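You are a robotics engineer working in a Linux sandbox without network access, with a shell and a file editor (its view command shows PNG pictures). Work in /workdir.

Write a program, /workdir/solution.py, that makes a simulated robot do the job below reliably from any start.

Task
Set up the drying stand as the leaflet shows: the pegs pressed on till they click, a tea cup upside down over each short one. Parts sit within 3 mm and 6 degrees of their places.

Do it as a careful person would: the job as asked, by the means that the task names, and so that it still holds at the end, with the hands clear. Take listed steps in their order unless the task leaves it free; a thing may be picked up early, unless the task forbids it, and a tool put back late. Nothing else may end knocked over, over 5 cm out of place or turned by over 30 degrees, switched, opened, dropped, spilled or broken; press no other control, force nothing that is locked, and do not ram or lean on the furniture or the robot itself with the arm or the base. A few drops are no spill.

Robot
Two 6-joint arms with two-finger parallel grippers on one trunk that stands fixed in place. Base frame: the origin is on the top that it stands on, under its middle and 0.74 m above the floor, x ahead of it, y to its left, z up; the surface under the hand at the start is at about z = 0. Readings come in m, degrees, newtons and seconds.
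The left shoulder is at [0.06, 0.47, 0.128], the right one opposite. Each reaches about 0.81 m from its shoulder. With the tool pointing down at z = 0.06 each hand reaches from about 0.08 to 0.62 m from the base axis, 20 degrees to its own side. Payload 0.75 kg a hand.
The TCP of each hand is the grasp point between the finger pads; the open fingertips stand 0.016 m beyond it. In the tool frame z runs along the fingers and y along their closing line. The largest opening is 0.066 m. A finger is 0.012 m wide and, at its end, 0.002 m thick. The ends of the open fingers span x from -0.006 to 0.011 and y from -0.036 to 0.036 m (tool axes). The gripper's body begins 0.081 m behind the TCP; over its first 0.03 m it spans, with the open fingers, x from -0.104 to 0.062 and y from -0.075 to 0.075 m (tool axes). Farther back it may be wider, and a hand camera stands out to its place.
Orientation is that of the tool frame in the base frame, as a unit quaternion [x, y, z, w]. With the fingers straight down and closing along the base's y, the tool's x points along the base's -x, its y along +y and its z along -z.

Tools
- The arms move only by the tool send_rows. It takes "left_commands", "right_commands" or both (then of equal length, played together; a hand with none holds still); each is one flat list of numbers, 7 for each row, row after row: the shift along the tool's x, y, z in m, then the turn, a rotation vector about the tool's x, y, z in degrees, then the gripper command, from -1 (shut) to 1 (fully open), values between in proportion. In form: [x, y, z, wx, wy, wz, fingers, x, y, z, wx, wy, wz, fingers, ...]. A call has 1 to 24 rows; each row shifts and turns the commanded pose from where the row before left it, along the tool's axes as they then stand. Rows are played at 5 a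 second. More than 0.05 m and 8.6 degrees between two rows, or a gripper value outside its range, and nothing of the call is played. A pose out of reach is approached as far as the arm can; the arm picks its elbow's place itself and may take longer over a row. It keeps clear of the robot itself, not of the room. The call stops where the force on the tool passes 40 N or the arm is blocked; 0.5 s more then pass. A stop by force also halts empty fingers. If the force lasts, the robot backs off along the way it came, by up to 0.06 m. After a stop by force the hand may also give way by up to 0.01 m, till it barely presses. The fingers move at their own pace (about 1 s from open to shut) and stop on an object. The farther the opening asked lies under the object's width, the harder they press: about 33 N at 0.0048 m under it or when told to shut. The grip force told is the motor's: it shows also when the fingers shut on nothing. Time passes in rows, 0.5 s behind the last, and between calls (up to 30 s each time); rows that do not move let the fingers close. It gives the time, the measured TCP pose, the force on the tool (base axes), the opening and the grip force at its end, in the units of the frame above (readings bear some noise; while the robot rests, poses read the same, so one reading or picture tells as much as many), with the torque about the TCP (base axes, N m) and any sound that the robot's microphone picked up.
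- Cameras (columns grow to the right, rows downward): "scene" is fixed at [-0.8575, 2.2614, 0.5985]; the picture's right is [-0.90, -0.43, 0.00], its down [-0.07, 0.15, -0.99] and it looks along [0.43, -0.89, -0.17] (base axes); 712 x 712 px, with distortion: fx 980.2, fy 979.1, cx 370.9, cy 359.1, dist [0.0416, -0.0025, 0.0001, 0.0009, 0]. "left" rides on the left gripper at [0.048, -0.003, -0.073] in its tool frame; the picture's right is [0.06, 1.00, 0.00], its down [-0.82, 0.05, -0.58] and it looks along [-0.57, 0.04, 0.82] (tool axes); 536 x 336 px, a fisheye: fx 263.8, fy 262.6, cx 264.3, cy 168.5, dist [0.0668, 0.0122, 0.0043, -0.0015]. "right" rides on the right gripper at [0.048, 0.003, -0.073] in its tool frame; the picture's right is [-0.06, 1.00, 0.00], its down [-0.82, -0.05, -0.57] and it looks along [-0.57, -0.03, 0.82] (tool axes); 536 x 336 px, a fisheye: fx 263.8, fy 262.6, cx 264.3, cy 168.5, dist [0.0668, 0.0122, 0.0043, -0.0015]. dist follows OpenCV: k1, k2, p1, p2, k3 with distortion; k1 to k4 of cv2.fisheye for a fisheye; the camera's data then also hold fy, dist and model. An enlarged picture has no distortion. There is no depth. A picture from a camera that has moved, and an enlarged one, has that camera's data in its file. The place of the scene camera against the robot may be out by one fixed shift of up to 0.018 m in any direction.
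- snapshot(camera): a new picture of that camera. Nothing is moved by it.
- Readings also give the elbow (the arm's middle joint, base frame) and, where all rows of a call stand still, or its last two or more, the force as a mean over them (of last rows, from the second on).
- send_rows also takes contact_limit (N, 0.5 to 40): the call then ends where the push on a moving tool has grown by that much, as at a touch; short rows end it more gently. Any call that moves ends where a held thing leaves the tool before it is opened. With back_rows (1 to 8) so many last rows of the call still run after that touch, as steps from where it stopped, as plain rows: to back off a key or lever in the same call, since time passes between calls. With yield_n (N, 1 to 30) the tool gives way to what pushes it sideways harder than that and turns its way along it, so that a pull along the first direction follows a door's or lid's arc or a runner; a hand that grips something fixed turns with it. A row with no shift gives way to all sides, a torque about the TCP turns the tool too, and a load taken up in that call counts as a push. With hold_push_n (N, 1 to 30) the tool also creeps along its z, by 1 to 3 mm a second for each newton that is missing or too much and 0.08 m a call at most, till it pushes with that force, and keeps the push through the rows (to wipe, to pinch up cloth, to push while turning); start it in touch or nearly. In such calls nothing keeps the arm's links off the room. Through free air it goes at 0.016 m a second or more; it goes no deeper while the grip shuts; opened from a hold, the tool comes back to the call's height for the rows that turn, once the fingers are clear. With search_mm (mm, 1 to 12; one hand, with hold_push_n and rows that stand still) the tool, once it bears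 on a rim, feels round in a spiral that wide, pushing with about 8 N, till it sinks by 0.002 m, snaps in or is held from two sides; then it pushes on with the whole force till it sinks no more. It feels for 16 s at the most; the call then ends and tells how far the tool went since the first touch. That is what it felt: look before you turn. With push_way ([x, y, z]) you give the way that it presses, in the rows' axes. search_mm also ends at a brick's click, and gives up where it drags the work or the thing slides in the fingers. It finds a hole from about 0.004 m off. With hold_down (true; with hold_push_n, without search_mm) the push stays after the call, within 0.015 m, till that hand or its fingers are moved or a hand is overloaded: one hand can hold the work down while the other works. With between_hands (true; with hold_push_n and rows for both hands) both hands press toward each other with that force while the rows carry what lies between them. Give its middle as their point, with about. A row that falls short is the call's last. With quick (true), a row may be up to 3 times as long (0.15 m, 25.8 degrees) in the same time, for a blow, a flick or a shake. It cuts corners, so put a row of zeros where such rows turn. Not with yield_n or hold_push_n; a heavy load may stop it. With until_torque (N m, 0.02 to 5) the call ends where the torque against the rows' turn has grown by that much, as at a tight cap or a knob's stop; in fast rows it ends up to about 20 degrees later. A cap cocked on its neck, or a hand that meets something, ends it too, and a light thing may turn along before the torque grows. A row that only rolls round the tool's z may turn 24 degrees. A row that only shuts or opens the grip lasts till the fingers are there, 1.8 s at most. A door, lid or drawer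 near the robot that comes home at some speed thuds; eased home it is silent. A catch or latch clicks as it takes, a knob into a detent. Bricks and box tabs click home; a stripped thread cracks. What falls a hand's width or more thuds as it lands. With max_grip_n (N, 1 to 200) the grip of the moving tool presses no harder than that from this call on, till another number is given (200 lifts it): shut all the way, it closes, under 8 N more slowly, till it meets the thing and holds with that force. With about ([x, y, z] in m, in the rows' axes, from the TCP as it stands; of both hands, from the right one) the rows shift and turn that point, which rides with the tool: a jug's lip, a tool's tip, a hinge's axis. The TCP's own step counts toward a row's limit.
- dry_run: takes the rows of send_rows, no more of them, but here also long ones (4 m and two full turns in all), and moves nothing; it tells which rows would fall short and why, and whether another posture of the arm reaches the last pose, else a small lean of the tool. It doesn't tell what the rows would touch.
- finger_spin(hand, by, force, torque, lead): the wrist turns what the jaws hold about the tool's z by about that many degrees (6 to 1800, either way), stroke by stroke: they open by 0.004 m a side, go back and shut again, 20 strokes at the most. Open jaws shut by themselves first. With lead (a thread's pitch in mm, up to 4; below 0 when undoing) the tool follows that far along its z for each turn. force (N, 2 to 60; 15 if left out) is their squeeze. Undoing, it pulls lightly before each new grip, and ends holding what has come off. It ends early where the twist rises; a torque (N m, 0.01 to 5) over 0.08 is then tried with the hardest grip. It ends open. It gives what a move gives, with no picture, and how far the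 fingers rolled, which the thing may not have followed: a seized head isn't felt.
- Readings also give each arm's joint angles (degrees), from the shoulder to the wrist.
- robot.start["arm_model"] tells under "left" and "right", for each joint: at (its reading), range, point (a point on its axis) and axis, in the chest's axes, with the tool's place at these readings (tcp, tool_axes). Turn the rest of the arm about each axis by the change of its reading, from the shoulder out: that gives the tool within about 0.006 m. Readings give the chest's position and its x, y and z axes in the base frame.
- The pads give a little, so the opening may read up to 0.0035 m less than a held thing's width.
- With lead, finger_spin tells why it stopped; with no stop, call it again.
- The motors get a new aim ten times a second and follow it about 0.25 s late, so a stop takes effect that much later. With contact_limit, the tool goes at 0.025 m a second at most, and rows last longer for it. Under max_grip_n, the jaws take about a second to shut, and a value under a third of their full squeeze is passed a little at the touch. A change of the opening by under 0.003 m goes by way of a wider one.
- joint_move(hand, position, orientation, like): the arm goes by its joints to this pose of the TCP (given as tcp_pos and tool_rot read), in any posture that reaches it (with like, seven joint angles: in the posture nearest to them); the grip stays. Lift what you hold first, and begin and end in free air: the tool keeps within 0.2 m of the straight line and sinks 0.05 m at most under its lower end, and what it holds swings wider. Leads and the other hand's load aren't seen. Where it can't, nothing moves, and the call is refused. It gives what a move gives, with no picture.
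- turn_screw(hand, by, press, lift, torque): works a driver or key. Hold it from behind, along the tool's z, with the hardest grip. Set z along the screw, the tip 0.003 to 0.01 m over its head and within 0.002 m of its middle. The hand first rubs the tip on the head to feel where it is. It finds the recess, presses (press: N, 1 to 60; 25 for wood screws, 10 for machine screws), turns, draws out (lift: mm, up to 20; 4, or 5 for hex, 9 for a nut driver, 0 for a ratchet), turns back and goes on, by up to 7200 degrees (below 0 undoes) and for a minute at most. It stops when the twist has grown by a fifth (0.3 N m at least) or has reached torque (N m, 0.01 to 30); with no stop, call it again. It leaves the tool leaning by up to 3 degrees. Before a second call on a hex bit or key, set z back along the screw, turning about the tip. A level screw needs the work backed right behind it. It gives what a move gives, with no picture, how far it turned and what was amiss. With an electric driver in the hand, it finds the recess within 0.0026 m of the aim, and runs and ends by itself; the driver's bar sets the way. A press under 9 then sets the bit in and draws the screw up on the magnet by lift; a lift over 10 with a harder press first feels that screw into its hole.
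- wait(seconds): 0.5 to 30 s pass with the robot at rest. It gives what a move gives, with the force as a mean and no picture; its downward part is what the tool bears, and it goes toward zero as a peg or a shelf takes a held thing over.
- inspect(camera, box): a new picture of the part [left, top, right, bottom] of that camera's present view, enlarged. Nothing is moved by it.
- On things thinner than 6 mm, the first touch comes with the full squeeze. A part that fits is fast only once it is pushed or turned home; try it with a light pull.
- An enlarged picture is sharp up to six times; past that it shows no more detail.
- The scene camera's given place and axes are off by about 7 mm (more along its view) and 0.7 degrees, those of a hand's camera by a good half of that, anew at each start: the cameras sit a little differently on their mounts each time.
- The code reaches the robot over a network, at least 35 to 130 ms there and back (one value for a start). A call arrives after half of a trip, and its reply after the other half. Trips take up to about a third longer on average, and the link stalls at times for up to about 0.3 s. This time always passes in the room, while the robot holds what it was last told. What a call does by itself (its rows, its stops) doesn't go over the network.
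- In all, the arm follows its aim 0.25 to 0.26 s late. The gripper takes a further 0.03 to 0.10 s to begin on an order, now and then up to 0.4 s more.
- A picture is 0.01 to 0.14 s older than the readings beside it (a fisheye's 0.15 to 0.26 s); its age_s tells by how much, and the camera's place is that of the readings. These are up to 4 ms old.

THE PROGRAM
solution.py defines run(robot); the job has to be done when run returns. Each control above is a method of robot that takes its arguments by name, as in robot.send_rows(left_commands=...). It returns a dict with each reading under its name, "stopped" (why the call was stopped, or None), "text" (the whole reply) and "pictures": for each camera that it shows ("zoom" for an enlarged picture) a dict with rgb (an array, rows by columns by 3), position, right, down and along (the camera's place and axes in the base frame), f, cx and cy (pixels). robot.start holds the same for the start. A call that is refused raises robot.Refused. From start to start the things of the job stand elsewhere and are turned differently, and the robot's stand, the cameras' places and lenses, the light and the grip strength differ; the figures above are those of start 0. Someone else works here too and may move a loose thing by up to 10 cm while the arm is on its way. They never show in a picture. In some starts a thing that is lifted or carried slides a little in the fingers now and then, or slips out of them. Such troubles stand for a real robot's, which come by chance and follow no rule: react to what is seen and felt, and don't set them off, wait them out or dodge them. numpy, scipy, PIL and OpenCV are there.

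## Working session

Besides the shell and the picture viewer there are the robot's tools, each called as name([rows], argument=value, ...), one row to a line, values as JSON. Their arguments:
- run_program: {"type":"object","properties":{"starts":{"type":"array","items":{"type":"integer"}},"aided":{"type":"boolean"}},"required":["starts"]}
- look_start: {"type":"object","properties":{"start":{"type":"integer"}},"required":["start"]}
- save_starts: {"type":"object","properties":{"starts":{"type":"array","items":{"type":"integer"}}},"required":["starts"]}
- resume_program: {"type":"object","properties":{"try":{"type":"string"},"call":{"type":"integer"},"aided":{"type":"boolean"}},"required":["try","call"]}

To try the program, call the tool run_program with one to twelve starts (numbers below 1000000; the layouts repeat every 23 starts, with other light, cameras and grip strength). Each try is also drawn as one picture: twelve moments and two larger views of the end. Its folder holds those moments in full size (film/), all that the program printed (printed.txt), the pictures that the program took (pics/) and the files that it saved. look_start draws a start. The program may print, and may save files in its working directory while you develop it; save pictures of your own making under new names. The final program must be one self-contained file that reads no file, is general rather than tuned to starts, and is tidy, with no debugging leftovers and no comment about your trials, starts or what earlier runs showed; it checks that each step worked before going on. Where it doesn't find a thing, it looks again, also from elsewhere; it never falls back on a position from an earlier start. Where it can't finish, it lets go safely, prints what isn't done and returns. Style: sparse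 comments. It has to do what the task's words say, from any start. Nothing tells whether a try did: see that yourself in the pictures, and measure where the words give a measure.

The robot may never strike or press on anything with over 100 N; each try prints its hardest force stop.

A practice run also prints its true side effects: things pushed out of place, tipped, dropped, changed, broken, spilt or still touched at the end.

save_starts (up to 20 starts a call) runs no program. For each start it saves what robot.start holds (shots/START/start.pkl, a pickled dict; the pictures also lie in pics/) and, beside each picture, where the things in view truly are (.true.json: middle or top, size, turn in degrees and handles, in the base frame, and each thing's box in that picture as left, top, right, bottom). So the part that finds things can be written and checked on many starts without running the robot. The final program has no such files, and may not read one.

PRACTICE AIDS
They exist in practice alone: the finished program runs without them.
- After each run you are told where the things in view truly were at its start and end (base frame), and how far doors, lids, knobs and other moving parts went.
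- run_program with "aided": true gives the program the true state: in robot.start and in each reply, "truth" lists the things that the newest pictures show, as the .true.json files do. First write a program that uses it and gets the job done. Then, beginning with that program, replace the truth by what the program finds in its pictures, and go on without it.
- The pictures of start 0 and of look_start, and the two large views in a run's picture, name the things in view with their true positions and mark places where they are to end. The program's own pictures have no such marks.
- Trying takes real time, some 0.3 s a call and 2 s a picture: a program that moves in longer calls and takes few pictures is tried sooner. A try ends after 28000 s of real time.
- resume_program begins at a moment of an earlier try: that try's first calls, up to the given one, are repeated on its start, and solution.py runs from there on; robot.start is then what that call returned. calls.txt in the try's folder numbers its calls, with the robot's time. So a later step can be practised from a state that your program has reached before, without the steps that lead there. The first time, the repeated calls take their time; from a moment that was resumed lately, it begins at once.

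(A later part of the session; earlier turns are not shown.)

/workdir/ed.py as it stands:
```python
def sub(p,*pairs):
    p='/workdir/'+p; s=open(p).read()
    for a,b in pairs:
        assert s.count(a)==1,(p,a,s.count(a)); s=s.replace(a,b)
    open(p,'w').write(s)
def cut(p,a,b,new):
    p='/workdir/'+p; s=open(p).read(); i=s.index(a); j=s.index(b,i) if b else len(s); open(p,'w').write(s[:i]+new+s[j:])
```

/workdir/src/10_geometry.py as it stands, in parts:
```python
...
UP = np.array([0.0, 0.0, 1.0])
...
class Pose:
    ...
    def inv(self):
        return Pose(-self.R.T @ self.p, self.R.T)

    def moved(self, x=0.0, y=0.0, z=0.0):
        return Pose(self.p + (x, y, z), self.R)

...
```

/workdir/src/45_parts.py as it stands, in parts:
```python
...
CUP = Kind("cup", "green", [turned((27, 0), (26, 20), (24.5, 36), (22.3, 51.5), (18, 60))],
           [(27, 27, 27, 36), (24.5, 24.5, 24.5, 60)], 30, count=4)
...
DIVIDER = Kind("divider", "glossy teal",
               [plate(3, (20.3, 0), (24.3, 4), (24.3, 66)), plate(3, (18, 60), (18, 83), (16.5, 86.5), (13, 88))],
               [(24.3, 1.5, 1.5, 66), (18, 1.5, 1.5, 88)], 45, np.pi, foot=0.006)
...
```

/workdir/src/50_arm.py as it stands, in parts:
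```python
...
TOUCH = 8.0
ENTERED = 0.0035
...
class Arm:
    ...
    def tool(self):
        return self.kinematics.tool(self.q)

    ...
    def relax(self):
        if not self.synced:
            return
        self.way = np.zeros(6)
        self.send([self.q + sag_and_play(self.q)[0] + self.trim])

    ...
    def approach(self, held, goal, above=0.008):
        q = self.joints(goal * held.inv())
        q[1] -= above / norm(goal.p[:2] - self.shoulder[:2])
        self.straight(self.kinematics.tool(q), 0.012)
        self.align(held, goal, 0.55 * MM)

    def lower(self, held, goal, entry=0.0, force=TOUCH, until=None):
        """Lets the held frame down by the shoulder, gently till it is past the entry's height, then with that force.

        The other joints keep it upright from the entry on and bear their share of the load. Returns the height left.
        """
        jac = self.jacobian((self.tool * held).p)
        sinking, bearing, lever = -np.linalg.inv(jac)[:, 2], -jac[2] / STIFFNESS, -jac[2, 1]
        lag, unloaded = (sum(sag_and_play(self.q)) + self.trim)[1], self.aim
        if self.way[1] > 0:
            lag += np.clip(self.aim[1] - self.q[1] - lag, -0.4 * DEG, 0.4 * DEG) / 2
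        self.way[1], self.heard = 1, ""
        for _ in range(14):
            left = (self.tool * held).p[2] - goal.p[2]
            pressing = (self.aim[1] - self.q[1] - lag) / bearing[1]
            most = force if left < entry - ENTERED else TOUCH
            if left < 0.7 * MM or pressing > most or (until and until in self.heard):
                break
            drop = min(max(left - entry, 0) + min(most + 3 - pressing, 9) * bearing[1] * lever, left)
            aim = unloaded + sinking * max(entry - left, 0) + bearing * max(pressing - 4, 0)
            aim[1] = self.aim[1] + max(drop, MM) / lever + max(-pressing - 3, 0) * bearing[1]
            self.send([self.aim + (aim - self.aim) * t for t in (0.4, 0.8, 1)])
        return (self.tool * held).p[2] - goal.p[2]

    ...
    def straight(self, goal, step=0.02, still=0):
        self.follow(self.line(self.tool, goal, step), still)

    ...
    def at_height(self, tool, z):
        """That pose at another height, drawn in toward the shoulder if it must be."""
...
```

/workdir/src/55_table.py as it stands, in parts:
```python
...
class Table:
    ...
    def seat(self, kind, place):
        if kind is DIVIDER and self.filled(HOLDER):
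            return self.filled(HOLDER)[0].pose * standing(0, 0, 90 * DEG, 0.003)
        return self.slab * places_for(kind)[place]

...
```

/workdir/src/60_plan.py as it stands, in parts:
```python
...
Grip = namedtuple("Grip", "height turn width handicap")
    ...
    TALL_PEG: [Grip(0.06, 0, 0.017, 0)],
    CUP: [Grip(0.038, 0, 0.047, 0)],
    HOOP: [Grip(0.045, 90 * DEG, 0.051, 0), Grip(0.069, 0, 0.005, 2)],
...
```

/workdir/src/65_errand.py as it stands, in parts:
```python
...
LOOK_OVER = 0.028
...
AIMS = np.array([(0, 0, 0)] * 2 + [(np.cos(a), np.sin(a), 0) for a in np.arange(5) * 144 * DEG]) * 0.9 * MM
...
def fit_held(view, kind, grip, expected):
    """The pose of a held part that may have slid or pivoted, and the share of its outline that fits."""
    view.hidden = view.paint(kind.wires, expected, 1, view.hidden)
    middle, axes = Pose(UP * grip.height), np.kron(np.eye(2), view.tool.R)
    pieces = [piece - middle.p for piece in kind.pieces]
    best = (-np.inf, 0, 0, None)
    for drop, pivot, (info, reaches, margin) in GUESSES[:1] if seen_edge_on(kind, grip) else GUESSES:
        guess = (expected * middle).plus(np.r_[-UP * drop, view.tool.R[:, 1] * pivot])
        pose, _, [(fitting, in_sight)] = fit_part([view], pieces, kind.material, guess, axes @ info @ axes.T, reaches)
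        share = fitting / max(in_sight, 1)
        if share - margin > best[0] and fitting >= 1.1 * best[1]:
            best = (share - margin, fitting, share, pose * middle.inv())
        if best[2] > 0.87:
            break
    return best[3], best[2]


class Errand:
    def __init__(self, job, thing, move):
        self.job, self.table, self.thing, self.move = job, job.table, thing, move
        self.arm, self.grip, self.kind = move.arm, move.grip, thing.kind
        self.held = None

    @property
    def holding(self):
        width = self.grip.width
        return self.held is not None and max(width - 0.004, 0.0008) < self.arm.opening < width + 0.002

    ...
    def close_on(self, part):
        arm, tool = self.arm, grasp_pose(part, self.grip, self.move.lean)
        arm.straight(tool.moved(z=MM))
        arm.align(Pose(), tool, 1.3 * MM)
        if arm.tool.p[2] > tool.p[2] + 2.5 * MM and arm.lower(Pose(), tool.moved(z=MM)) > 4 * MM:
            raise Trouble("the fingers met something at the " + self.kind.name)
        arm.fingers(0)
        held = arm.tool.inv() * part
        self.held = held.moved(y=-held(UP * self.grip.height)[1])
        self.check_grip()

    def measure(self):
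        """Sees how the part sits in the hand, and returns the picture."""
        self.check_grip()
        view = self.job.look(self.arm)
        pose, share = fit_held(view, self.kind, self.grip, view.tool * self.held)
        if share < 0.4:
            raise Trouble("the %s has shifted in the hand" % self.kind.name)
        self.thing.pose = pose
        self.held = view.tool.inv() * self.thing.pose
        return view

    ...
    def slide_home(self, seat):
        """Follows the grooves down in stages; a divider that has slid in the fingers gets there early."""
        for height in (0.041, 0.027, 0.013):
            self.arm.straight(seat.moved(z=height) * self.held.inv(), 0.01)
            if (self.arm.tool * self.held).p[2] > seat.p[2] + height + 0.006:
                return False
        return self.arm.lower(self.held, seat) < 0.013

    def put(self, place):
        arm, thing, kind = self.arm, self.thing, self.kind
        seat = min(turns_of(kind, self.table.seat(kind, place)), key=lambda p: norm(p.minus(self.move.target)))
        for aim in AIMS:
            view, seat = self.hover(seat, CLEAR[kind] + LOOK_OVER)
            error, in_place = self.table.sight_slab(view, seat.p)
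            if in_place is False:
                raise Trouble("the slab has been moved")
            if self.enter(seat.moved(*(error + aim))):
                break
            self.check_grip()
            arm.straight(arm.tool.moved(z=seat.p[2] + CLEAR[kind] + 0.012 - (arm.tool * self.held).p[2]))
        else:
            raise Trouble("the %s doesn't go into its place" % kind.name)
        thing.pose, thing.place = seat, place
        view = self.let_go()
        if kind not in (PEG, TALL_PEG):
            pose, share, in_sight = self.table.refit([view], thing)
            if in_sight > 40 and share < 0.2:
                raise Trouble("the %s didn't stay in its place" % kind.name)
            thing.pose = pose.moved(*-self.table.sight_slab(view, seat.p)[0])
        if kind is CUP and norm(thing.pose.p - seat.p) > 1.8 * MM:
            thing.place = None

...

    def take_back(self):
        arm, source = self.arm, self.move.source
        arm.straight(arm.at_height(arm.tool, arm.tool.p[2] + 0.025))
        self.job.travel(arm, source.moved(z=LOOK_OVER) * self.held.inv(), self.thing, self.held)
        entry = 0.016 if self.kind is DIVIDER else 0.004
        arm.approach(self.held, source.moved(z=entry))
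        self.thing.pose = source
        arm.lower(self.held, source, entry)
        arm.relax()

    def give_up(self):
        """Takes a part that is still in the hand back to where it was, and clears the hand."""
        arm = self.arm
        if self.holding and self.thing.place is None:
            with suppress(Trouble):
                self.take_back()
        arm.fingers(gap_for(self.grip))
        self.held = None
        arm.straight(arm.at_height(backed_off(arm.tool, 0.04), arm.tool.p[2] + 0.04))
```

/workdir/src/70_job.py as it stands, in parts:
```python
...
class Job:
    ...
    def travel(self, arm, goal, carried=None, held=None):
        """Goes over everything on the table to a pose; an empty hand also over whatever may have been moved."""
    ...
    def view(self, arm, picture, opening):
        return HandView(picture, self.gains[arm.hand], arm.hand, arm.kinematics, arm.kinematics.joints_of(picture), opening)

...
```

```bash
cd /workdir; export OMP_NUM_THREADS=1 OPENBLAS_NUM_THREADS=1; python - <<'E'
from ed import *
sub('src/60_plan.py',("    CUP: [Grip(0.038, 0, 0.047, 0)],","    CUP: [Grip(0.027, 0, 0.049, 0), Grip(0.038, 0, 0.047, 2)],"))
sub('src/50_arm.py',
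('''        self.way[1], self.heard = 1, ""
''','''        self.way[1], self.heard = 1, ""
        guided = min(entry, (self.tool * held).p[2] - goal.p[2])
'''),("sinking * max(entry - left, 0)","sinking * max(guided - left, 0)"))
sub('src/65_errand.py',
('''    """The pose of a held part that may have slid or pivoted, and the share of its outline that fits."""''',
 '''    """The pose of a held part, the share of its outline that fits, and whether it has slid or pivoted."""'''),
("    best = (-np.inf, 0, 0, None)\n","    best, score, count = None, -np.inf, 0\n"),
('''        if share - margin > best[0] and fitting >= 1.1 * best[1]:
            best = (share - margin, fitting, share, pose * middle.inv())
        if best[2] > 0.87:
            break
    return best[3], best[2]
''','''        if share - margin > score and fitting >= 1.1 * count:
            best, score, count = (pose * middle.inv(), share, margin > 0), share - margin, fitting
        if best[1] > 0.87:
            break
    return best
'''),
("        self.held = None\n\n    @property","        self.held = self.gripped = self.origin = None\n\n    @property"),
("max(width - 0.004, 0.0008)","max(width - 0.006, 0.0008)"),
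('''        self.held = held.moved(y=-held(UP * self.grip.height)[1])
''','''        self.held = self.gripped = held.moved(y=-held(UP * self.grip.height)[1])
        self.origin = arm.tool * self.held
'''),
('''        pose, share = fit_held(view, self.kind, self.grip, view.tool * self.held)
''','''        pose, share, slid = fit_held(view, self.kind, self.grip, view.tool * self.gripped)
'''),
('''        self.thing.pose = pose
        self.held = view.tool.inv() * self.thing.pose
''','''        self.thing.pose, self.held = pose, view.tool.inv() * pose
        if slid:
            self.gripped = self.held
'''))
cut('src/65_errand.py','        for height in (0.041','    def put(','''        for height in (0.04, 0.025, 0.012):
            self.arm.straight(seat.moved(z=height + 0.003) * self.held.inv(), 0.01)
            if self.arm.lower(self.held, seat.moved(z=height), 1.0, 2 * TOUCH) > ENTERED:
                return False
        return self.arm.lower(self.held, seat, 1.0) < 0.012

''')
cut('src/65_errand.py','    def take_back(','    def give_up(','''    def take_back(self):
        arm, held, origin = self.arm, self.held, self.origin
        entry = 0.016 if self.kind is DIVIDER else 0.004
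        self.thing.pose = origin
        for aim in AIMS[1:]:
            arm.straight(arm.at_height(arm.tool, arm.tool.p[2] + 0.015))
            self.job.travel(arm, origin.moved(z=LOOK_OVER) * held.inv(), self.thing, held)
            arm.approach(held, origin.moved(*aim[:2], entry))
            if arm.lower(held, origin, entry) < 0.01 or self.kind is not DIVIDER:
                break
        arm.relax()

''')
E
sed -n '/def lower/,/def line/p' src/50_arm.py
```

```text
    def lower(self, held, goal, entry=0.0, force=TOUCH, until=None):
        """Lets the held frame down by the shoulder, gently till it is past the entry's height, then with that force.

        The other joints keep it upright from the entry on and bear their share of the load. Returns the height left.
        """
        jac = self.jacobian((self.tool * held).p)
        sinking, bearing, lever = -np.linalg.inv(jac)[:, 2], -jac[2] / STIFFNESS, -jac[2, 1]
        lag, unloaded = (sum(sag_and_play(self.q)) + self.trim)[1], self.aim
        if self.way[1] > 0:
            lag += np.clip(self.aim[1] - self.q[1] - lag, -0.4 * DEG, 0.4 * DEG) / 2
        self.way[1], self.heard = 1, ""
        guided = min(entry, (self.tool * held).p[2] - goal.p[2])
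        for _ in range(14):
            left = (self.tool * held).p[2] - goal.p[2]
            pressing = (self.aim[1] - self.q[1] - lag) / bearing[1]
            most = force if left < entry - ENTERED else TOUCH
            if left < 0.7 * MM or pressing > most or (until and until in self.heard):
                break
            drop = min(max(left - entry, 0) + min(most + 3 - pressing, 9) * bearing[1] * lever, left)
            aim = unloaded + sinking * max(guided - left, 0) + bearing * max(pressing - 4, 0)
            aim[1] = self.aim[1] + max(drop, MM) / lever + max(-pressing - 3, 0) * bearing[1]
            self.send([self.aim + (aim - self.aim) * t for t in (0.4, 0.8, 1)])
        return (self.tool * held).p[2] - goal.p[2]

    def line(self, start, goal, step=0.03):
```

```bash
cd /workdir && ls && wc -l src/*.py && cat src/10_geometry.py src/20_view.py src/25_hand.py
```

```text
build.py
dev
ed.py
fake.py
load.py
montage.py
pics
plot.py
runs
shots
solution.py
src
start0
t1.py
t10.py
t11.py
t12.py
t13.py
t14.py
t15.py
t16.py
t17.py
t18.py
t19.py
t2.py
t20.py
t21.py
t22.py
t23.py
t24.py
t25.py
t26.py
t27.py
t28.py
t29.py
t3.py
t30.py
t31.py
t32.py
t33.py
t34.py
t35.py
t36.py
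t37.py
t38.py
t39.py
t4.py
t40.py
t41.py
t42.py
t43.py
t44.py
t45.py
t5.py
t6.py
t7.py
t8.py
t9.py
tmp
  129 src/10_geometry.py
  230 src/20_view.py
   38 src/25_hand.py
  103 src/30_slab.py
  117 src/40_calibration.py
  115 src/45_parts.py
   35 src/46_boxes.py
   76 src/47_finding.py
   80 src/48_room.py
  201 src/50_arm.py
  122 src/55_table.py
  150 src/60_plan.py
  195 src/65_errand.py
  148 src/70_job.py
 1739 total
import copy
from collections import namedtuple
from contextlib import suppress
from functools import lru_cache
from itertools import permutations

import cv2
import numpy as np
from scipy.spatial.transform import Rotation

MM = 0.001
DEG = np.pi / 180
UP = np.array([0.0, 0.0, 1.0])
HANDS = ("left", "right")


def rot(vector):
    return cv2.Rodrigues(np.asarray(vector, float))[0]


def rotvec(matrix):
    return Rotation.from_matrix(matrix).as_rotvec()


def rot_x(a):
    c, s = np.cos(a), np.sin(a)
    return np.array([[1, 0, 0], [0, c, -s], [0, s, c]])


def rot_y(a):
    c, s = np.cos(a), np.sin(a)
    return np.array([[c, 0, s], [0, 1, 0], [-s, 0, c]])


def rot_z(a):
    c, s = np.cos(a), np.sin(a)
    return np.array([[c, -s, 0], [s, c, 0], [0, 0, 1]])


def wrap(angle, period=2 * np.pi):
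    return (angle + period / 2) % period - period / 2


def norm(v):
    return float(np.linalg.norm(v))


class Pose:
    def __init__(self, p=(0, 0, 0), R=None):
        self.p = np.array(p, float)
        self.R = np.eye(3) if R is None else R

    def __mul__(self, other):
        return Pose(self.p + self.R @ other.p, self.R @ other.R)

    def __call__(self, points):
        return np.asarray(points) @ self.R.T + self.p

    def inv(self):
        return Pose(-self.R.T @ self.p, self.R.T)

    def moved(self, x=0.0, y=0.0, z=0.0):
        return Pose(self.p + (x, y, z), self.R)

    def plus(self, d):
        return Pose(self.p + d[:3], rot(d[3:]) @ self.R)

    def minus(self, other):
        return np.r_[self.p - other.p, rotvec(self.R @ other.R.T)]

    @property
    def yaw(self):
        return np.arctan2(self.R[1, 0], self.R[0, 0])

    @property
    def tilt(self):
        return np.arccos(np.clip(self.R[2, 2], -1, 1))


def standing(x, y, yaw=0.0, z=0.0):
    return Pose((x, y, z), rot_z(yaw))


def tool_axes(heading, lean=0.0, roll=0.0):
    """Fingers down, the camera looking toward heading, the tips leaning that way."""
    return rot_z(heading) @ rot_y(-lean) @ rot_x(roll) @ np.diag([-1.0, 1.0, -1.0])


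# ---------------------------------------------------------------- kinematics

UPPER_ARM = np.array([0.05955, 0.0, 0.3])
FOREARM = 0.3
WRIST_TO_TCP = 0.1997
LINK_TO_TOOL = np.array([[0, 0, 1.0], [0, 1, 0], [-1, 0, 0]])
FULL_REACH = norm(UPPER_ARM) + FOREARM


def chain(shoulder, q):
    """The tool's pose, and a point on and the direction of each joint's axis."""
    waist = rot_z(q[0])
    upper = waist @ rot_y(q[1])
    fore = upper @ rot_y(q[2])
    elbow = shoulder + upper @ UPPER_ARM
    wrist = elbow + fore[:, 0] * FOREARM
    hand = fore @ rot_x(q[3]) @ rot_y(q[4])
    tool = Pose(wrist + hand[:, 0] * WRIST_TO_TCP, hand @ rot_x(q[5]) @ LINK_TO_TOOL)
    points = np.array([shoulder, shoulder, elbow, wrist, wrist, wrist])
    axes = np.array([UP, upper[:, 1], upper[:, 1], fore[:, 0], hand[:, 1], hand[:, 0]])
    return tool, points, axes


def stretch(shoulder, tool):
    return norm(tool.p - tool.R[:, 2] * WRIST_TO_TCP - shoulder)


def joints_for(shoulder, tool):
    link = tool.R @ LINK_TO_TOOL.T
    w = tool.p - link[:, 0] * WRIST_TO_TCP - shoulder
    a, r = norm(UPPER_ARM), np.hypot(w[0], w[1])
    d = min(norm(w), FULL_REACH - 1e-5)
    rise = np.arctan2(w[2], r) + np.arccos(np.clip((a * a + d * d - FOREARM**2) / (2 * a * d), -1, 1))
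    q0 = np.arctan2(w[1], w[0])
    q1 = np.arctan2(UPPER_ARM[2], UPPER_ARM[0]) - rise
    q2 = -np.arctan2(w[2] - a * np.sin(rise), r - a * np.cos(rise)) - q1
    m = (rot_z(q0) @ rot_y(q1 + q2)).T @ link
    return np.array([q0, q1, q2, np.arctan2(m[1, 0], -m[2, 0]),
                     np.arccos(np.clip(m[0, 0], -1, 1)), np.arctan2(m[0, 1], m[0, 2])])


# ------------------------------------------------------------------ pictures

WOOD = np.array([130.0, 110.0, 80.0])


def white_balance(pictures):
    """Channel gains that give the table top its usual colour."""
    f = np.vstack([p["rgb"][::2, ::2].reshape(-1, 3) for p in pictures]).astype("f4")
    r, g, b = f.T
    wood = f[(r > 1.3 * b) & (r > 45) & (g < r) & (g > 1.1 * b) & (r < 1.5 * g)]
    if len(wood) < 200:
        return np.ones(3)
    return WOOD / (np.median(wood / wood[:, 1:2], 0) * np.median(wood[:, 1]))


def camera_reading(picture):
    axes = np.array([picture["right"], picture["down"], picture["along"]], float).T
    return Pose(picture["position"], Rotation.from_matrix(axes).as_matrix())


def sample(image, uv):
    uv = uv.astype("f4")
    flat = uv.ndim == 2
    out = cv2.remap(image, uv[None] if flat else uv, None, cv2.INTER_LINEAR, borderMode=cv2.BORDER_REPLICATE)
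    return out[0] if flat else out


def ramp(x, zero, one):
    return np.clip((x - zero) / (one - zero), 0, 1)


class View:
    """A white-balanced picture with its lens and the camera's pose."""

    def __init__(self, picture, gain, pose):
        self.rgb = (picture["rgb"] * gain).astype("f4")
        self.size = np.array(self.rgb.shape[1::-1])
        self.focal = np.array([picture["f"], picture.get("fy", picture["f"])])
        self.centre = np.array([picture["cx"], picture["cy"]])
        self.fisheye = picture.get("model") == "fisheye"
        self.k = np.array(picture["dist"], float) if self.fisheye else None
        self.pose = pose
        self.hidden = np.zeros(self.rgb.shape[:2], np.uint8)
        self.unmasked = None

    def _bend(self, t):
        s, k = t * t, self.k
        return 1 + s * (k[0] + s * (k[1] + s * (k[2] + s * k[3])))

    def lens(self, q):
        if self.fisheye:
            r = np.hypot(q[..., 0], q[..., 1]) + 1e-12
            t = np.minimum(np.arctan2(r, q[..., 2]), 1.6)
            return q[..., :2] * (t * self._bend(t) / r)[..., None] * self.focal + self.centre
        return q[..., :2] / np.maximum(q[..., 2:], 1e-3) * self.focal + self.centre

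    def project(self, points):
        return self.lens((points - self.pose.p) @ self.pose.R)

    def rays(self, uv):
        m = (np.asarray(uv, float) - self.centre) / self.focal
        t = r = np.linalg.norm(m, axis=-1, keepdims=True) + 1e-12
        if not self.fisheye:
            return np.concatenate([m, np.ones_like(r)], -1) @ self.pose.R.T
        for _ in range(12):
            t = r / self._bend(t)
        return np.concatenate([m / r * np.sin(t), np.cos(t)], -1) @ self.pose.R.T

    def on_level(self, uv, z):
        d = self.rays(uv)
        return self.pose.p + d * ((z - self.pose.p[2]) / np.minimum(d[..., 2:], -1e-6))

    def inside(self, uv, margin=2):
        return ((uv > margin) & (uv < self.size - 1 - margin)).all(-1)

    def visible(self, uv, margin=2):
        return self.inside(uv, margin) & (sample(self.hidden, uv) == 0)

    def paint(self, pieces, pose, grow=0, onto=None):
        """Mask of convex pieces standing at pose."""
        mask = np.zeros_like(self.hidden)
        to_camera = self.pose.inv() * pose
        for piece in pieces:
            q = to_camera(piece)
            if q[:, 2].max() < 0.01:
                continue
            ring = q[hull_of(q)[0]]
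            steps = np.linspace(0, 1, 7 if len(ring) < 24 else 2)[:-1, None]
            line = ring[:, None] + (np.roll(ring, -1, 0) - ring)[:, None] * steps
            uv = np.clip(self.lens(line.reshape(-1, 3)), -20000, 20000)
            cv2.fillPoly(mask, [np.round(uv * 8).astype(np.int32)], 1, shift=3)
        if grow:
            mask = cv2.dilate(mask, np.ones((2 * grow + 1, 2 * grow + 1), np.uint8))
        return mask if onto is None else mask | onto

    def without(self, things):
        """The same picture with those things masked."""
        view = copy.copy(self)
        view.unmasked = self.unmasked or self
        for thing in things:
            if self.inside(self.project(thing.pose.p), -150):
                view.hidden = self.paint(thing.kind.pieces + thing.kind.wires, thing.pose, 2, view.hidden)
        return view

    def colour(self, name):
        return colour_map(self.unmasked or self, name)


@lru_cache(maxsize=28)
def colour_map(view, name):
    """How much each pixel looks like that material, from 0 to 1."""
    r, g, b = cv2.split(cv2.GaussianBlur(view.rgb, (0, 0), 0.7) + 3)
    if name == "gray":
        return (r + g + b) / 3
    red, blue = np.log(r / g), np.log(b / g)
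    return MATERIALS[name](cold=blue - red, green=-red - 0.6 * blue - 0.025, blue=blue, light=g)


MATERIALS = {
    "green": lambda cold, green, blue, light: (
        ramp(green, 0.05, 0.13) * ramp(green, 0.5, 0.4) * ramp(blue, -0.03, -0.09) * ramp(light, 25, 38)),
    "teal": lambda cold, green, blue, light: ramp(green, 0.2, 0.45) * ramp(blue, 0.2, 0.1) * ramp(light, 18, 28),
    "glossy teal": lambda cold, green, blue, light: ramp(green, 0.07, 0.22) * ramp(blue, 0.12, 0.04) * ramp(light, 18, 28),
    "orange": lambda cold, green, blue, light: ramp(cold, -0.75, -1.05) * ramp(light, 12, 20),
    "white": lambda cold, green, blue, light: (
        ramp(cold, -0.3, -0.15) * ramp(green, 0.13, 0.07) * ramp(light, 40, 55)
        * np.maximum(ramp(cold, 0.14, 0.08), ramp(light, 100, 125))),
    "pale": lambda cold, green, blue, light: (
        ramp(cold, -0.42, -0.24) * ramp(green, 0.13, 0.07) * ramp(light, 30, 45)
        * np.maximum(ramp(cold, 0.16, 0.1), ramp(light, 100, 125))),
    "stone": lambda cold, green, blue, light: (
        ramp(cold, -0.12, 0.05) * ramp(green, 0.25, 0.15) * ramp(light, 24, 34) * ramp(light, 125, 105)),
    "wood": lambda cold, green, blue, light: (
        ramp(cold, -0.2, -0.32) * ramp(green, 0.13, 0.07) * ramp(cold, -1.0, -0.8) * ramp(light, 25, 35)),
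    "other": lambda **pixels: 1 - MATERIALS["wood"](**pixels),
}


def hull_of(q, toward=None):
    """Indices of the outline of camera-frame points, and all of them on a plane that faces the camera."""
    z = q.mean(0) if toward is None else toward
    z = z / norm(z)
    x = np.array([z[2], 0, -z[0]]) / (np.hypot(z[0], z[2]) + 1e-9)
    y = np.array([z[1] * x[2], z[2] * x[0] - z[0] * x[2], -z[1] * x[0]])
    flat = np.stack([q @ x, q @ y], -1) / np.maximum(q @ z, 1e-3)[:, None]
    return cv2.convexHull(flat.astype("f4"), returnPoints=False)[:, 0], flat


def outline(pieces, to_camera, count):
    """Points on the silhouette of a union of convex pieces, with their tangents."""
    toward = to_camera(np.vstack(pieces).mean(0))
    rings = []
    for piece in pieces:
        index, flat = hull_of(to_camera(piece), toward)
        a = flat[index]
        edge = np.roll(a, -1, 0) - a
        rings.append((piece[index], a, edge, np.linalg.norm(edge, axis=1) + 1e-12))
    whole = np.vstack([ring[1] for ring in rings]).astype("f4")
    step = cv2.arcLength(cv2.convexHull(whole), True) / count
    points, tangents = [], []
    for i, (corner, a, edge, length) in enumerate(rings):
        ends = np.cumsum(length)
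        s = np.arange(step / 2, ends[-1], step)
        k = np.searchsorted(ends, s)
        t = (1 - (ends[k] - s) / length[k])[:, None]
        out = edge[k][:, ::-1] * (1, -1) / length[k, None]
        probe = a[k] + edge[k] * t + out * step * 0.05
        free = np.ones(len(s), bool)
        for j, (_, b, other, _) in enumerate(rings):
            if j != i:
                d = probe[:, None] - b
                free &= (other[:, 0] * d[..., 1] - other[:, 1] * d[..., 0]).min(1) < 0
        along = (np.roll(corner, -1, 0) - corner)[k]
        points.append((corner[k] + along * t)[free])
        tangents.append((along / np.linalg.norm(along, axis=1, keepdims=True))[free])
    return np.vstack(points), np.vstack(tangents)


def edge_frames(view, to_camera, points, tangents):
    """Pixels of edge points, with the edge's direction and its outward normal there."""
    uv = view.lens(to_camera(points))
    t = view.lens(to_camera(points + tangents * 1e-4)) - uv
    t /= np.linalg.norm(t, axis=1, keepdims=True) + 1e-12
    return uv, t, t[:, ::-1] * (1, -1)


def profiles(image, uv, t, n, offsets):
    line = uv[:, None] + n[:, None] * offsets[..., None]
    return sum(sample(image, line + t[:, None] * k) for k in (-1, 0, 1)) / 3


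def best_peak(score, offsets):
    i = np.clip(score.argmax(1), 1, score.shape[1] - 2)
    rows = np.arange(len(score))
    a, b, c = score[rows, i - 1], score[rows, i], score[rows, i + 1]
    fine = np.clip(0.5 * (a - c) / np.minimum(a - 2 * b + c, -1e-6), -1, 1)
    return offsets[i] + fine * (offsets[1] - offsets[0]), np.where((b >= a) & (b >= c), b, 0)


def rim_marks(view, to_camera, points, normals, reach):
    """Where thin white rims show in a picture: model points, pixels and normals."""
    offsets = np.arange(-reach, reach + 0.01, 0.5)[None]
    gray = view.colour("gray")
    uv, t, n = edge_frames(view, to_camera, points, np.cross(UP, normals))
    width = np.abs(((view.lens(to_camera(points + normals * 0.003)) - uv) * n).sum(1))
    width = np.maximum(width, 2.5)[:, None]
    top = sum(profiles(gray, uv, t, n, offsets + width * k) for k in (-0.2, 0, 0.2)) / 3
    a, b = (profiles(gray, uv, t, n, offsets + width * k) for k in (-0.9, 0.9))
    shift, height = best_peak(top - (a + b) / 2, offsets[0])
    at = uv + n * shift[:, None]
    sides = np.maximum(sample(gray, at + n * width), sample(gray, at - n * width))
    good = (height > 14) & (sample(gray, at) > sides + 8) & view.visible(at, 4) & (sample(view.colour("white"), at) > 0.5)
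    return points[good], at[good], n[good]


def solve_pose(residuals, pose, prior, prior_info, rounds=4):
    """Robust Gauss-Newton on a pose; residuals come in standard deviations."""
    for _ in range(rounds):
        r = residuals(pose)
        jac = np.array([residuals(pose.plus(d)) - r for d in np.eye(6) * 1e-6]).T / 1e-6
        w = 1 / (1 + (r / 1.5) ** 2)
        info = jac.T @ (jac * w[:, None])
        pose = pose.plus(-np.linalg.solve(info + prior_info, jac.T @ (w * r) + prior_info @ pose.minus(prior)))
    return pose, info, residuals(pose)


def spread(*sigmas):
    return np.diag(1 / np.square(np.array(sigmas, float)))


# ------------------------------------------------------------------ the hand

FULL_OPENING = 0.066
# Cross-sections of a finger: z, x from, x to, y from and y to beyond half the opening, in mm.
FINGER = [(15, -2.5, 9, 0, 2.5), (-42, -19, 21, 4, 34)]
FINGER_ROOT = [(-41, -19, 21, 4, 42), (-48, -22, 28.5, 4, 42), (-62, -26, 30, 5, 42), (-81, -30, 22, 6, 42)]


def section_corners(sections, opening, side):
    return np.array([(x * MM, side * (opening / 2 + y * MM), z * MM)
                     for z, x0, x1, y0, y1 in sections for x in (x0, x1) for y in (y0, y1)])


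def finger_pieces(opening):
    return [section_corners(s, opening, side) for s in (FINGER, FINGER_ROOT) for side in (1, -1)]


@lru_cache(maxsize=16)
def finger_points(opening):
    """Points over both fingers' surfaces, closer together toward the tips."""
    tip, base = np.array(FINGER, float)
    sections = [tip + (base - tip) * t for t in (0, 0.1, 0.2, 0.33, 0.47, 0.62, 0.8)] + FINGER_ROOT
    points = [(x * MM, opening / 2 + y * MM, z * MM) for z, x0, x1, y0, y1 in sections
              for x in (x0, (x0 + x1) / 2, x1) for y in (y0, (y0 + y1) / 2, y1)]
    return np.vstack([points, np.multiply(points, (1, -1, 1))])


def lattice(*axes):
    return np.stack(np.meshgrid(*axes, indexing="ij"), -1).reshape(-1, len(axes))


BODY_POINTS = np.vstack([
    lattice(np.linspace(-0.104, 0.062, 9), np.linspace(-0.075, 0.075, 8), [-0.081]),
    lattice(np.linspace(-0.104, 0.062, 5), [-0.08, -0.03, 0.03, 0.08], [-0.11, -0.14]),
    lattice([0.04, 0.065], [-0.022, 0, 0.022], [-0.062]),
    lattice([-0.045, 0.045], [-0.04, 0.04], [-0.18, -0.22])])
```

```bash
cd /workdir && cat src/45_parts.py src/47_finding.py src/55_table.py
```

```text
# ------------------------------------------------------------------ the parts

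def turned(*profile):
    """A convex body of revolution from (radius, height) pairs in mm."""
    a = np.linspace(0, 2 * np.pi, 48, endpoint=False)
    return np.vstack([np.c_[r * np.cos(a), r * np.sin(a), np.full(len(a), z)] for r, z in profile]) * MM


def block(a, b, low, high, corner, bevel):
    """A box with rounded upright corners and bevelled edges, from half sizes and heights in mm."""
    angle = np.linspace(0, np.pi / 2, 5)
    rings = [(low, bevel), (low + 0.3 * bevel, 0.3 * bevel), (low + bevel, 0),
             (high - bevel, 0), (high - 0.3 * bevel, 0.3 * bevel), (high, bevel)]
    return np.array([(sx * (a - corner + (corner - less) * np.cos(t)), sy * (b - corner + (corner - less) * np.sin(t)), z)
                     for z, less in rings for sx in (1, -1) for sy in (1, -1) for t in angle]) * MM


def plate(thickness, *profile):
    """An upright plate from (half width, height) pairs in mm."""
    return np.array([(sx * a, sy * thickness / 2, z) for a, z in profile for sx in (1, -1) for sy in (1, -1)]) * MM


def rod(a, b, radius):
    return np.vstack([np.add(end, radius * np.vstack([np.eye(3), -np.eye(3)])) for end in (a, b)]) * MM


class Kind:
    """A sort of thing: its colour, the convex pieces that show it, and upright boxes (mm) that hold it."""

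    def __init__(self, name, material, pieces, boxes, core, period=0.0, foot=0.0, count=1):
        self.name, self.material, self.pieces = name, material, pieces
        self.seated, self.wires = pieces, []
        self.boxes = np.array(boxes) * MM
        self.core = UP * core * MM
        self.period, self.foot, self.count = period, foot, count
        self.height = self.boxes[:, 3].max()
        ring = np.array([(np.cos(t), np.sin(t)) for t in np.arange(12) * 30 * DEG]).round(6)
        lows = [0, *self.boxes[:-1, 3]]
        self.points = np.array([(*(np.sign(d) * (a - corner, b - corner) + d * corner), z)
                                for (a, b, corner, top), low in zip(self.boxes, lows)
                                for z in np.linspace(low, top, 2 + int((top - low) / 0.025)) for d in ring])


def peg_kind(name, material, height, rim, count):
    pieces = [turned((19.7, rim), (19.7, 2.7), (11, 11)), turned((10, 11), (7, 17)), turned((7, 11), (7, height - 5), (4, height))]
    return Kind(name, material, pieces, [(19.5, 19.5, 19.5, 5), (15, 15, 15, 13), (8, 8, 8, height)], 6, count=count)


PEG = peg_kind("short peg", "white", 48, 1.0, 4)
TALL_PEG = peg_kind("tall peg", "orange", 110, 0, 1)
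CUP = Kind("cup", "green", [turned((27, 0), (26, 20), (24.5, 36), (22.3, 51.5), (18, 60))],
           [(27, 27, 27, 36), (24.5, 24.5, 24.5, 60)], 30, count=4)
HOOP = Kind("hoop", "teal", [block(32, 8, 0, 12, 2, 1)], [(32, 8, 2, 12), (25.5, 2.5, 2.5, 75)], 7, np.pi, count=4)
HOLDER = Kind("spoon holder", "pale", [block(35, 28, 0, 70, 6, 1.8)], [(35, 28, 6, 70)], 35, np.pi)
DIVIDER = Kind("divider", "glossy teal",
               [plate(3, (20.3, 0), (24.3, 4), (24.3, 66)), plate(3, (18, 60), (18, 83), (16.5, 86.5), (13, 88))],
               [(24.3, 1.5, 1.5, 66), (18, 1.5, 1.5, 88)], 45, np.pi, foot=0.006)
WIRE = [(-23, 0, 12), (-23, 0, 58), (-15, 0, 70), (0, 0, 73), (15, 0, 70), (23, 0, 58), (23, 0, 12)]
HOOP.wires = [rod(a, b, 3) for a, b in zip(WIRE, WIRE[1:])]
HOOP.seated = [block(32, 8, 9, 12, 2, 1)]
HOLDER.seated = [block(35, 28, 12, 70, 6, 1.8)]
DIVIDER.seated = [plate(3, (18, 68), (18, 83), (16.5, 86.5), (13, 88))]
KINDS = (CUP, TALL_PEG, HOOP, DIVIDER, HOLDER, PEG)


class Thing:
    def __init__(self, kind, pose):
        self.kind, self.pose = kind, pose
        self.place = None


def part_marks(view, pieces, material, pose, reach):
    """Where a part's outline shows in a picture: model points, pixels, normals, and how many were in sight."""
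    to_camera = view.pose.inv() * pose
    points, tangents = outline(pieces, to_camera, 140)
    uv, t, n = edge_frames(view, to_camera, points, tangents)
    seen = view.visible(uv, 3)
    if seen.sum() < 4:
        return np.zeros((0, 3)), np.zeros((0, 2)), np.zeros((0, 2)), 0
    points, uv, t, n = points[seen], uv[seen], t[seen], n[seen]
    scale = view.focal[0] / norm(to_camera(points.mean(0)))
    reach = max(1.5, reach * scale)
    offsets = np.arange(-reach - 0.5, reach + 0.6, 0.5)[None]
    likeness = view.colour(material)
    step = np.linalg.norm(profiles(view.rgb, uv, t, n, offsets + 0.8) - profiles(view.rgb, uv, t, n, offsets - 0.8), axis=2)
    inner, outer = (profiles(likeness, uv, t, n, offsets + k)
                    for k in (-max(2, 1.2 * MM * scale), max(2.5, 0.8 * MM * scale)))
    gate = ramp(inner - outer, 0.1, 0.6)
    shift, height = best_peak(step * gate * (1 - 0.3 * (offsets / reach) ** 2), offsets[0])
    at = uv + n * shift[:, None]
    good = (height > 5) & view.visible(at, 3)
    return points[good], at[good], n[good], len(points)


def fit_part(views, pieces, material, prior, prior_info, reaches=(4 * MM, 2 * MM, MM)):
    """A part's pose from its outlines, their information on it, and per view the marks that fit and those in sight."""
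    pose, info, tally = prior, np.zeros((6, 6)), np.zeros((len(views), 2))
    for reach in reaches:
        marks = [part_marks(view, pieces, material, pose, reach) for view in views]
        if sum(len(m[0]) for m in marks) < 8:
            return prior, np.zeros((6, 6)), np.array([(0, m[3]) for m in marks]).reshape(-1, 2)
        sigmas = [max(0.5, max(reach / 4, 0.3 * MM) * view.focal[0] / norm(view.pose.p - pose.p)) for view in views]

        def misfit(p):
            return np.concatenate([((view.project(p(points)) - at) * n).sum(1) / sigma
                                   for view, (points, at, n, _), sigma in zip(views, marks, sigmas)])
        pose, info, r = solve_pose(misfit, pose, prior, prior_info, 3)
        each = np.split(np.abs(r) < 2, np.cumsum([len(m[0]) for m in marks])[:-1])
        tally = np.array([(e.sum(), m[3]) for e, m in zip(each, marks)])
    return pose, info, tally


ON_TABLE = spread(0.02, 0.02, 0.03 * MM, 0.02 * DEG, 0.02 * DEG, 0.5)


# ------------------------------------------------------------- finding things

CELL = 0.004
TABLE = np.array([(-0.068, -0.8), (0.8, 0.6)])
CELLS = lattice(*(np.arange(a, b, CELL) for a, b in TABLE.T))
FLOOR = np.c_[CELLS, np.zeros(len(CELLS))]
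CELLS_SHAPE = tuple(len(np.unique(c)) for c in CELLS.T)


def likeness_map(views, material, z):
    """For each cell of the table, the share of the pictures that show that material at height z; and their number."""
    points = np.c_[CELLS, np.full(len(CELLS), z)].astype("f4")
    total, weight = np.zeros((2, *CELLS_SHAPE), "f4")
    for view in views:
        ray = (points - view.pose.p.astype("f4")).reshape(*CELLS_SHAPE, 3)
        uv = view.lens(ray @ view.pose.R.astype("f4"))
        w = view.visible(uv) * ramp(np.hypot(ray[..., 0], ray[..., 1]), 0.55, 0.3)
        total += sample(view.colour(material), uv) * w
        weight += w
    return total / (weight + 0.1), weight


def views_of(views, point, most=7):
    sees = [v for v in views if norm(v.pose.p - point) < 0.55 and v.visible(v.project(point[None]), 5)[0]]
    return sorted(sees, key=lambda v: norm(v.pose.p - point))[:most]


def match(views, kind, rest, place, span=0.015):
    """The pose near place whose outlines best part the thing's colour from the rest, and that contrast."""
    period = kind.period if rest.tilt < 0.1 else 2 * np.pi
    steps = np.arange(-span, span + 1e-6, 0.003)
    shifts = lattice(steps, steps, [0])
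    maps = [(cv2.dilate(v.colour(kind.material), np.ones((3, 3))), v.colour(kind.material)) for v in views]
    best = (0.0, standing(*place) * rest)
    for yaw in np.arange(0, period or 1e-6, 12 * DEG):
        pose = standing(*place, yaw) * rest
        total, count = np.zeros((2, len(shifts)))
        for view, (grown, plain) in zip(views, maps):
            to_camera = view.pose.inv() * pose
            points, tangents = outline(kind.pieces, to_camera, 40)
            n = edge_frames(view, to_camera, points, tangents)[2] * view.focal[0] * 0.003 / norm(to_camera.p)
            uv = view.project(pose(points) + shifts[:, None])
            seen = view.visible(uv + n)
            total += ((sample(grown, uv - 0.6 * n) - sample(plain, uv + 1.2 * n)) * seen).sum(1)
            count += seen.sum(1)
        score = total / (count + 15)
        if score.max() > best[0]:
            best = (score.max(), pose.moved(*shifts[score.argmax()]))
    return best


def find(views, kind, rest, allowed, count):
    """Up to count things of a kind that lie on the table as rest says, among the allowed cells: (quality, pose)."""
    corners = rest(np.vstack(kind.pieces))
    z = rest(kind.core)[2]
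    likely = likeness_map(views, kind.material, z)[0] ** 2 * allowed.reshape(CELLS_SHAPE)
    size = np.clip(np.ptp(corners[:, :2], axis=0).max() / 6 / CELL, 1.5, 3)
    found, open_cells = [], allowed.copy()
    for _ in range(count + 7):
        peaks = cv2.GaussianBlur(likely, (0, 0), size).ravel() * open_cells
        if len(found) == count or peaks.max() < 0.04:
            break
        place = CELLS[peaks.argmax()]
        near = views_of(views, np.r_[place, z])
        contrast, pose = match(near, kind, rest, place)
        if contrast > 0.2 and norm(pose.p[:2] - rest.p[:2] - place) > 0.013:
            contrast, pose = match(near, kind, rest, pose.p[:2] - rest.p[:2])
        pose, _, tally = fit_part(near, kind.pieces, kind.material, pose, ON_TABLE)
        quality = (contrast + tally[:, 0].sum() / (tally[:, 1].sum() + 40)) / 2
        open_cells &= np.linalg.norm(CELLS - place, axis=1) > 0.015
        if quality > 0.5 and all(norm(pose.p - other.p) > 0.015 for _, other in found):
            found.append((quality, pose))
            likely[(clearance(boxes_of(kind, pose), FLOOR) < 0.012).reshape(CELLS_SHAPE)] = 0
    return found


# ------------------------------------------------------ what is on the table

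ANYTHING = np.array([(0.4, 0, 0, 1, 1, 0, 0.125, 0)])
SEATED = spread(0.003, 0.003, 0.1 * MM, 0.1 * DEG, 0.1 * DEG, 0.1)


def places_for(kind):
    """Where the parts of a kind go in the slab's frame, in an order that keeps the hand clear of those before."""
    spots = {PEG: STUDS, CUP: STUDS, HOOP: HOOP_FRAMES[::-1], TALL_PEG: [TALL_STUD]}.get(kind, [HOLDER_FRAME])
    if kind is DIVIDER:
        return [standing(*HOLDER_FRAME, 90 * DEG, SLAB_TOP + 0.003)]
    return [standing(*spot, z=SLAB_TOP) for spot in spots]


class Table:
    def __init__(self):
        self.slab = self.room = None
        self.things, self.foreign, self.stand = [], [], []

    def obstacles(self, but=None):
        if self.room is None:
            return ROBOT_BOXES
        return np.vstack([self.room, slab_boxes(self.slab), *self.foreign, *self.stand,
                          *(boxes_of(t.kind, t.pose) for t in self.things if t is not but)])

    def loose(self, kind):
        return [t for t in self.things if t.kind is kind and t.place is None]

    def missing(self, kind):
        return kind.count - sum(t.kind is kind for t in self.things)

    def filled(self, kind):
        return {t.place: t for t in self.things if t.kind is kind and t.place is not None}

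    def vacant(self, kind):
        """The places that are ready for a part of this kind."""
        ready = self.filled({CUP: PEG, DIVIDER: HOLDER}[kind]) if kind in (CUP, DIVIDER) else range(kind.count)
        return sorted(set(ready) - set(self.filled(kind)))

    def seat(self, kind, place):
        if kind is DIVIDER and self.filled(HOLDER):
            return self.filled(HOLDER)[0].pose * standing(0, 0, 90 * DEG, 0.003)
        return self.slab * places_for(kind)[place]

    def facing(self, view, thing):
        """The picture without the things that may hide this one."""
        far = norm(thing.pose.p[:2] - view.pose.p[:2])
        return view.without([t for t in self.things if norm(t.pose.p[:2] - view.pose.p[:2]) < far - 0.005])

    def refit(self, views, thing):
        """A thing's pose in these pictures, the share of its outline that fits, and how much of that is in sight."""
        kind, views = thing.kind, [self.facing(view, thing) for view in views]
        if thing.place is None:
            pose, _, tally = fit_part(views, kind.pieces, kind.material, thing.pose, ON_TABLE)
        else:
            pose, _, tally = fit_part(views, kind.seated, kind.material, thing.pose, SEATED, (3 * MM, 2 * MM, MM))
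        fitting, in_sight = tally.sum(0)
        return pose, fitting / max(in_sight, 1), in_sight

    def gone(self, view, thing):
        _, share, in_sight = self.refit([view], thing)
        return in_sight > 70 and share < 0.2

    def sight_slab(self, view, spot):
        """What the picture's frames tell of the arm's error at a spot, and whether they are in place (None: can't tell)."""
        view, camera = view.without(self.things), self.slab.inv() * view.pose
        in_sight = (view.visible(view.project(self.slab(RIMS)), 4) & (np.linalg.norm(RIMS - camera.p, axis=1) < 0.35)).sum()
        tracked, _, marks = track_slab(view, camera, spread(1.5 * MM, 1.5 * MM, 0.3 * MM, 0.1 * DEG, 0.1 * DEG, 0.3 * DEG))
        error = ((view.pose * tracked.inv() * self.slab.inv())(spot) - spot) * (1, 1, 0) * (marks >= 30)
        return error, None if in_sight < 30 else bool(marks > 0.3 * in_sight and norm(error) < 3 * MM)

    def locate_slab(self, views, kinematics):
        if self.slab is not None:
            votes = [self.sight_slab(view, self.slab.p)[1] for view in views]
            if votes.count(True) >= votes.count(False):
                return
        before = {hand: k.errors for hand, k in kinematics.items()}
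        slab, agreeing = calibrate(views, kinematics)
        if min(agreeing.values()) < 3:
            for hand, errors in before.items():
                kinematics[hand].set(errors)
            raise Trouble("the slab was not seen well enough")
        for thing in self.things:
            if thing.place is not None:
                thing.pose = slab * self.slab.inv() * thing.pose
        self.slab = slab

    def confirm(self, views, thing):
        """Brings a thing's pose up to date; False where it isn't there any more."""
        if thing.kind in (PEG, TALL_PEG) and thing.place is not None:
            return True
        pose, share, in_sight = self.refit(views_of(views, thing.pose(thing.kind.core)), thing)
        if in_sight < 60:
            return True
        if share < (0.4 if thing.place is None else 0.2):
            return False
        thing.pose = pose
        if thing.kind is CUP and thing.place is not None and norm(pose.p - self.seat(CUP, thing.place).p) > 2.3 * MM:
            thing.place = None
        return True

    def search(self, views):
        """Finds the parts that aren't accounted for."""
        for kind in KINDS:
            if self.missing(kind):
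                taken = [*self.room, slab_boxes(self.slab)[0], *(box for t in self.things for box in boxes_of(t.kind, t.pose))]
                allowed = ~within(taken, 0.005) & (CELLS[:, 1] < 0.46)
                for _, pose in find(views, kind, Pose(UP * kind.foot), allowed, self.missing(kind)):
                    self.things.append(Thing(kind, standing(*pose.p[:2], pose.yaw, kind.foot)))
                    if kind is DIVIDER:
                        self.stand = [stand_box(pose)]

    def update(self, views, kinematics):
        self.locate_slab(views, kinematics)
        if self.room is None:
            self.room = find_room(views, self.slab)
        self.things = [t for t in self.things if self.confirm(views, t)]
        self.search(views)
        self.foreign = []
        self.foreign = find_foreign([view.without(self.things) for view in views], self.obstacles())
```

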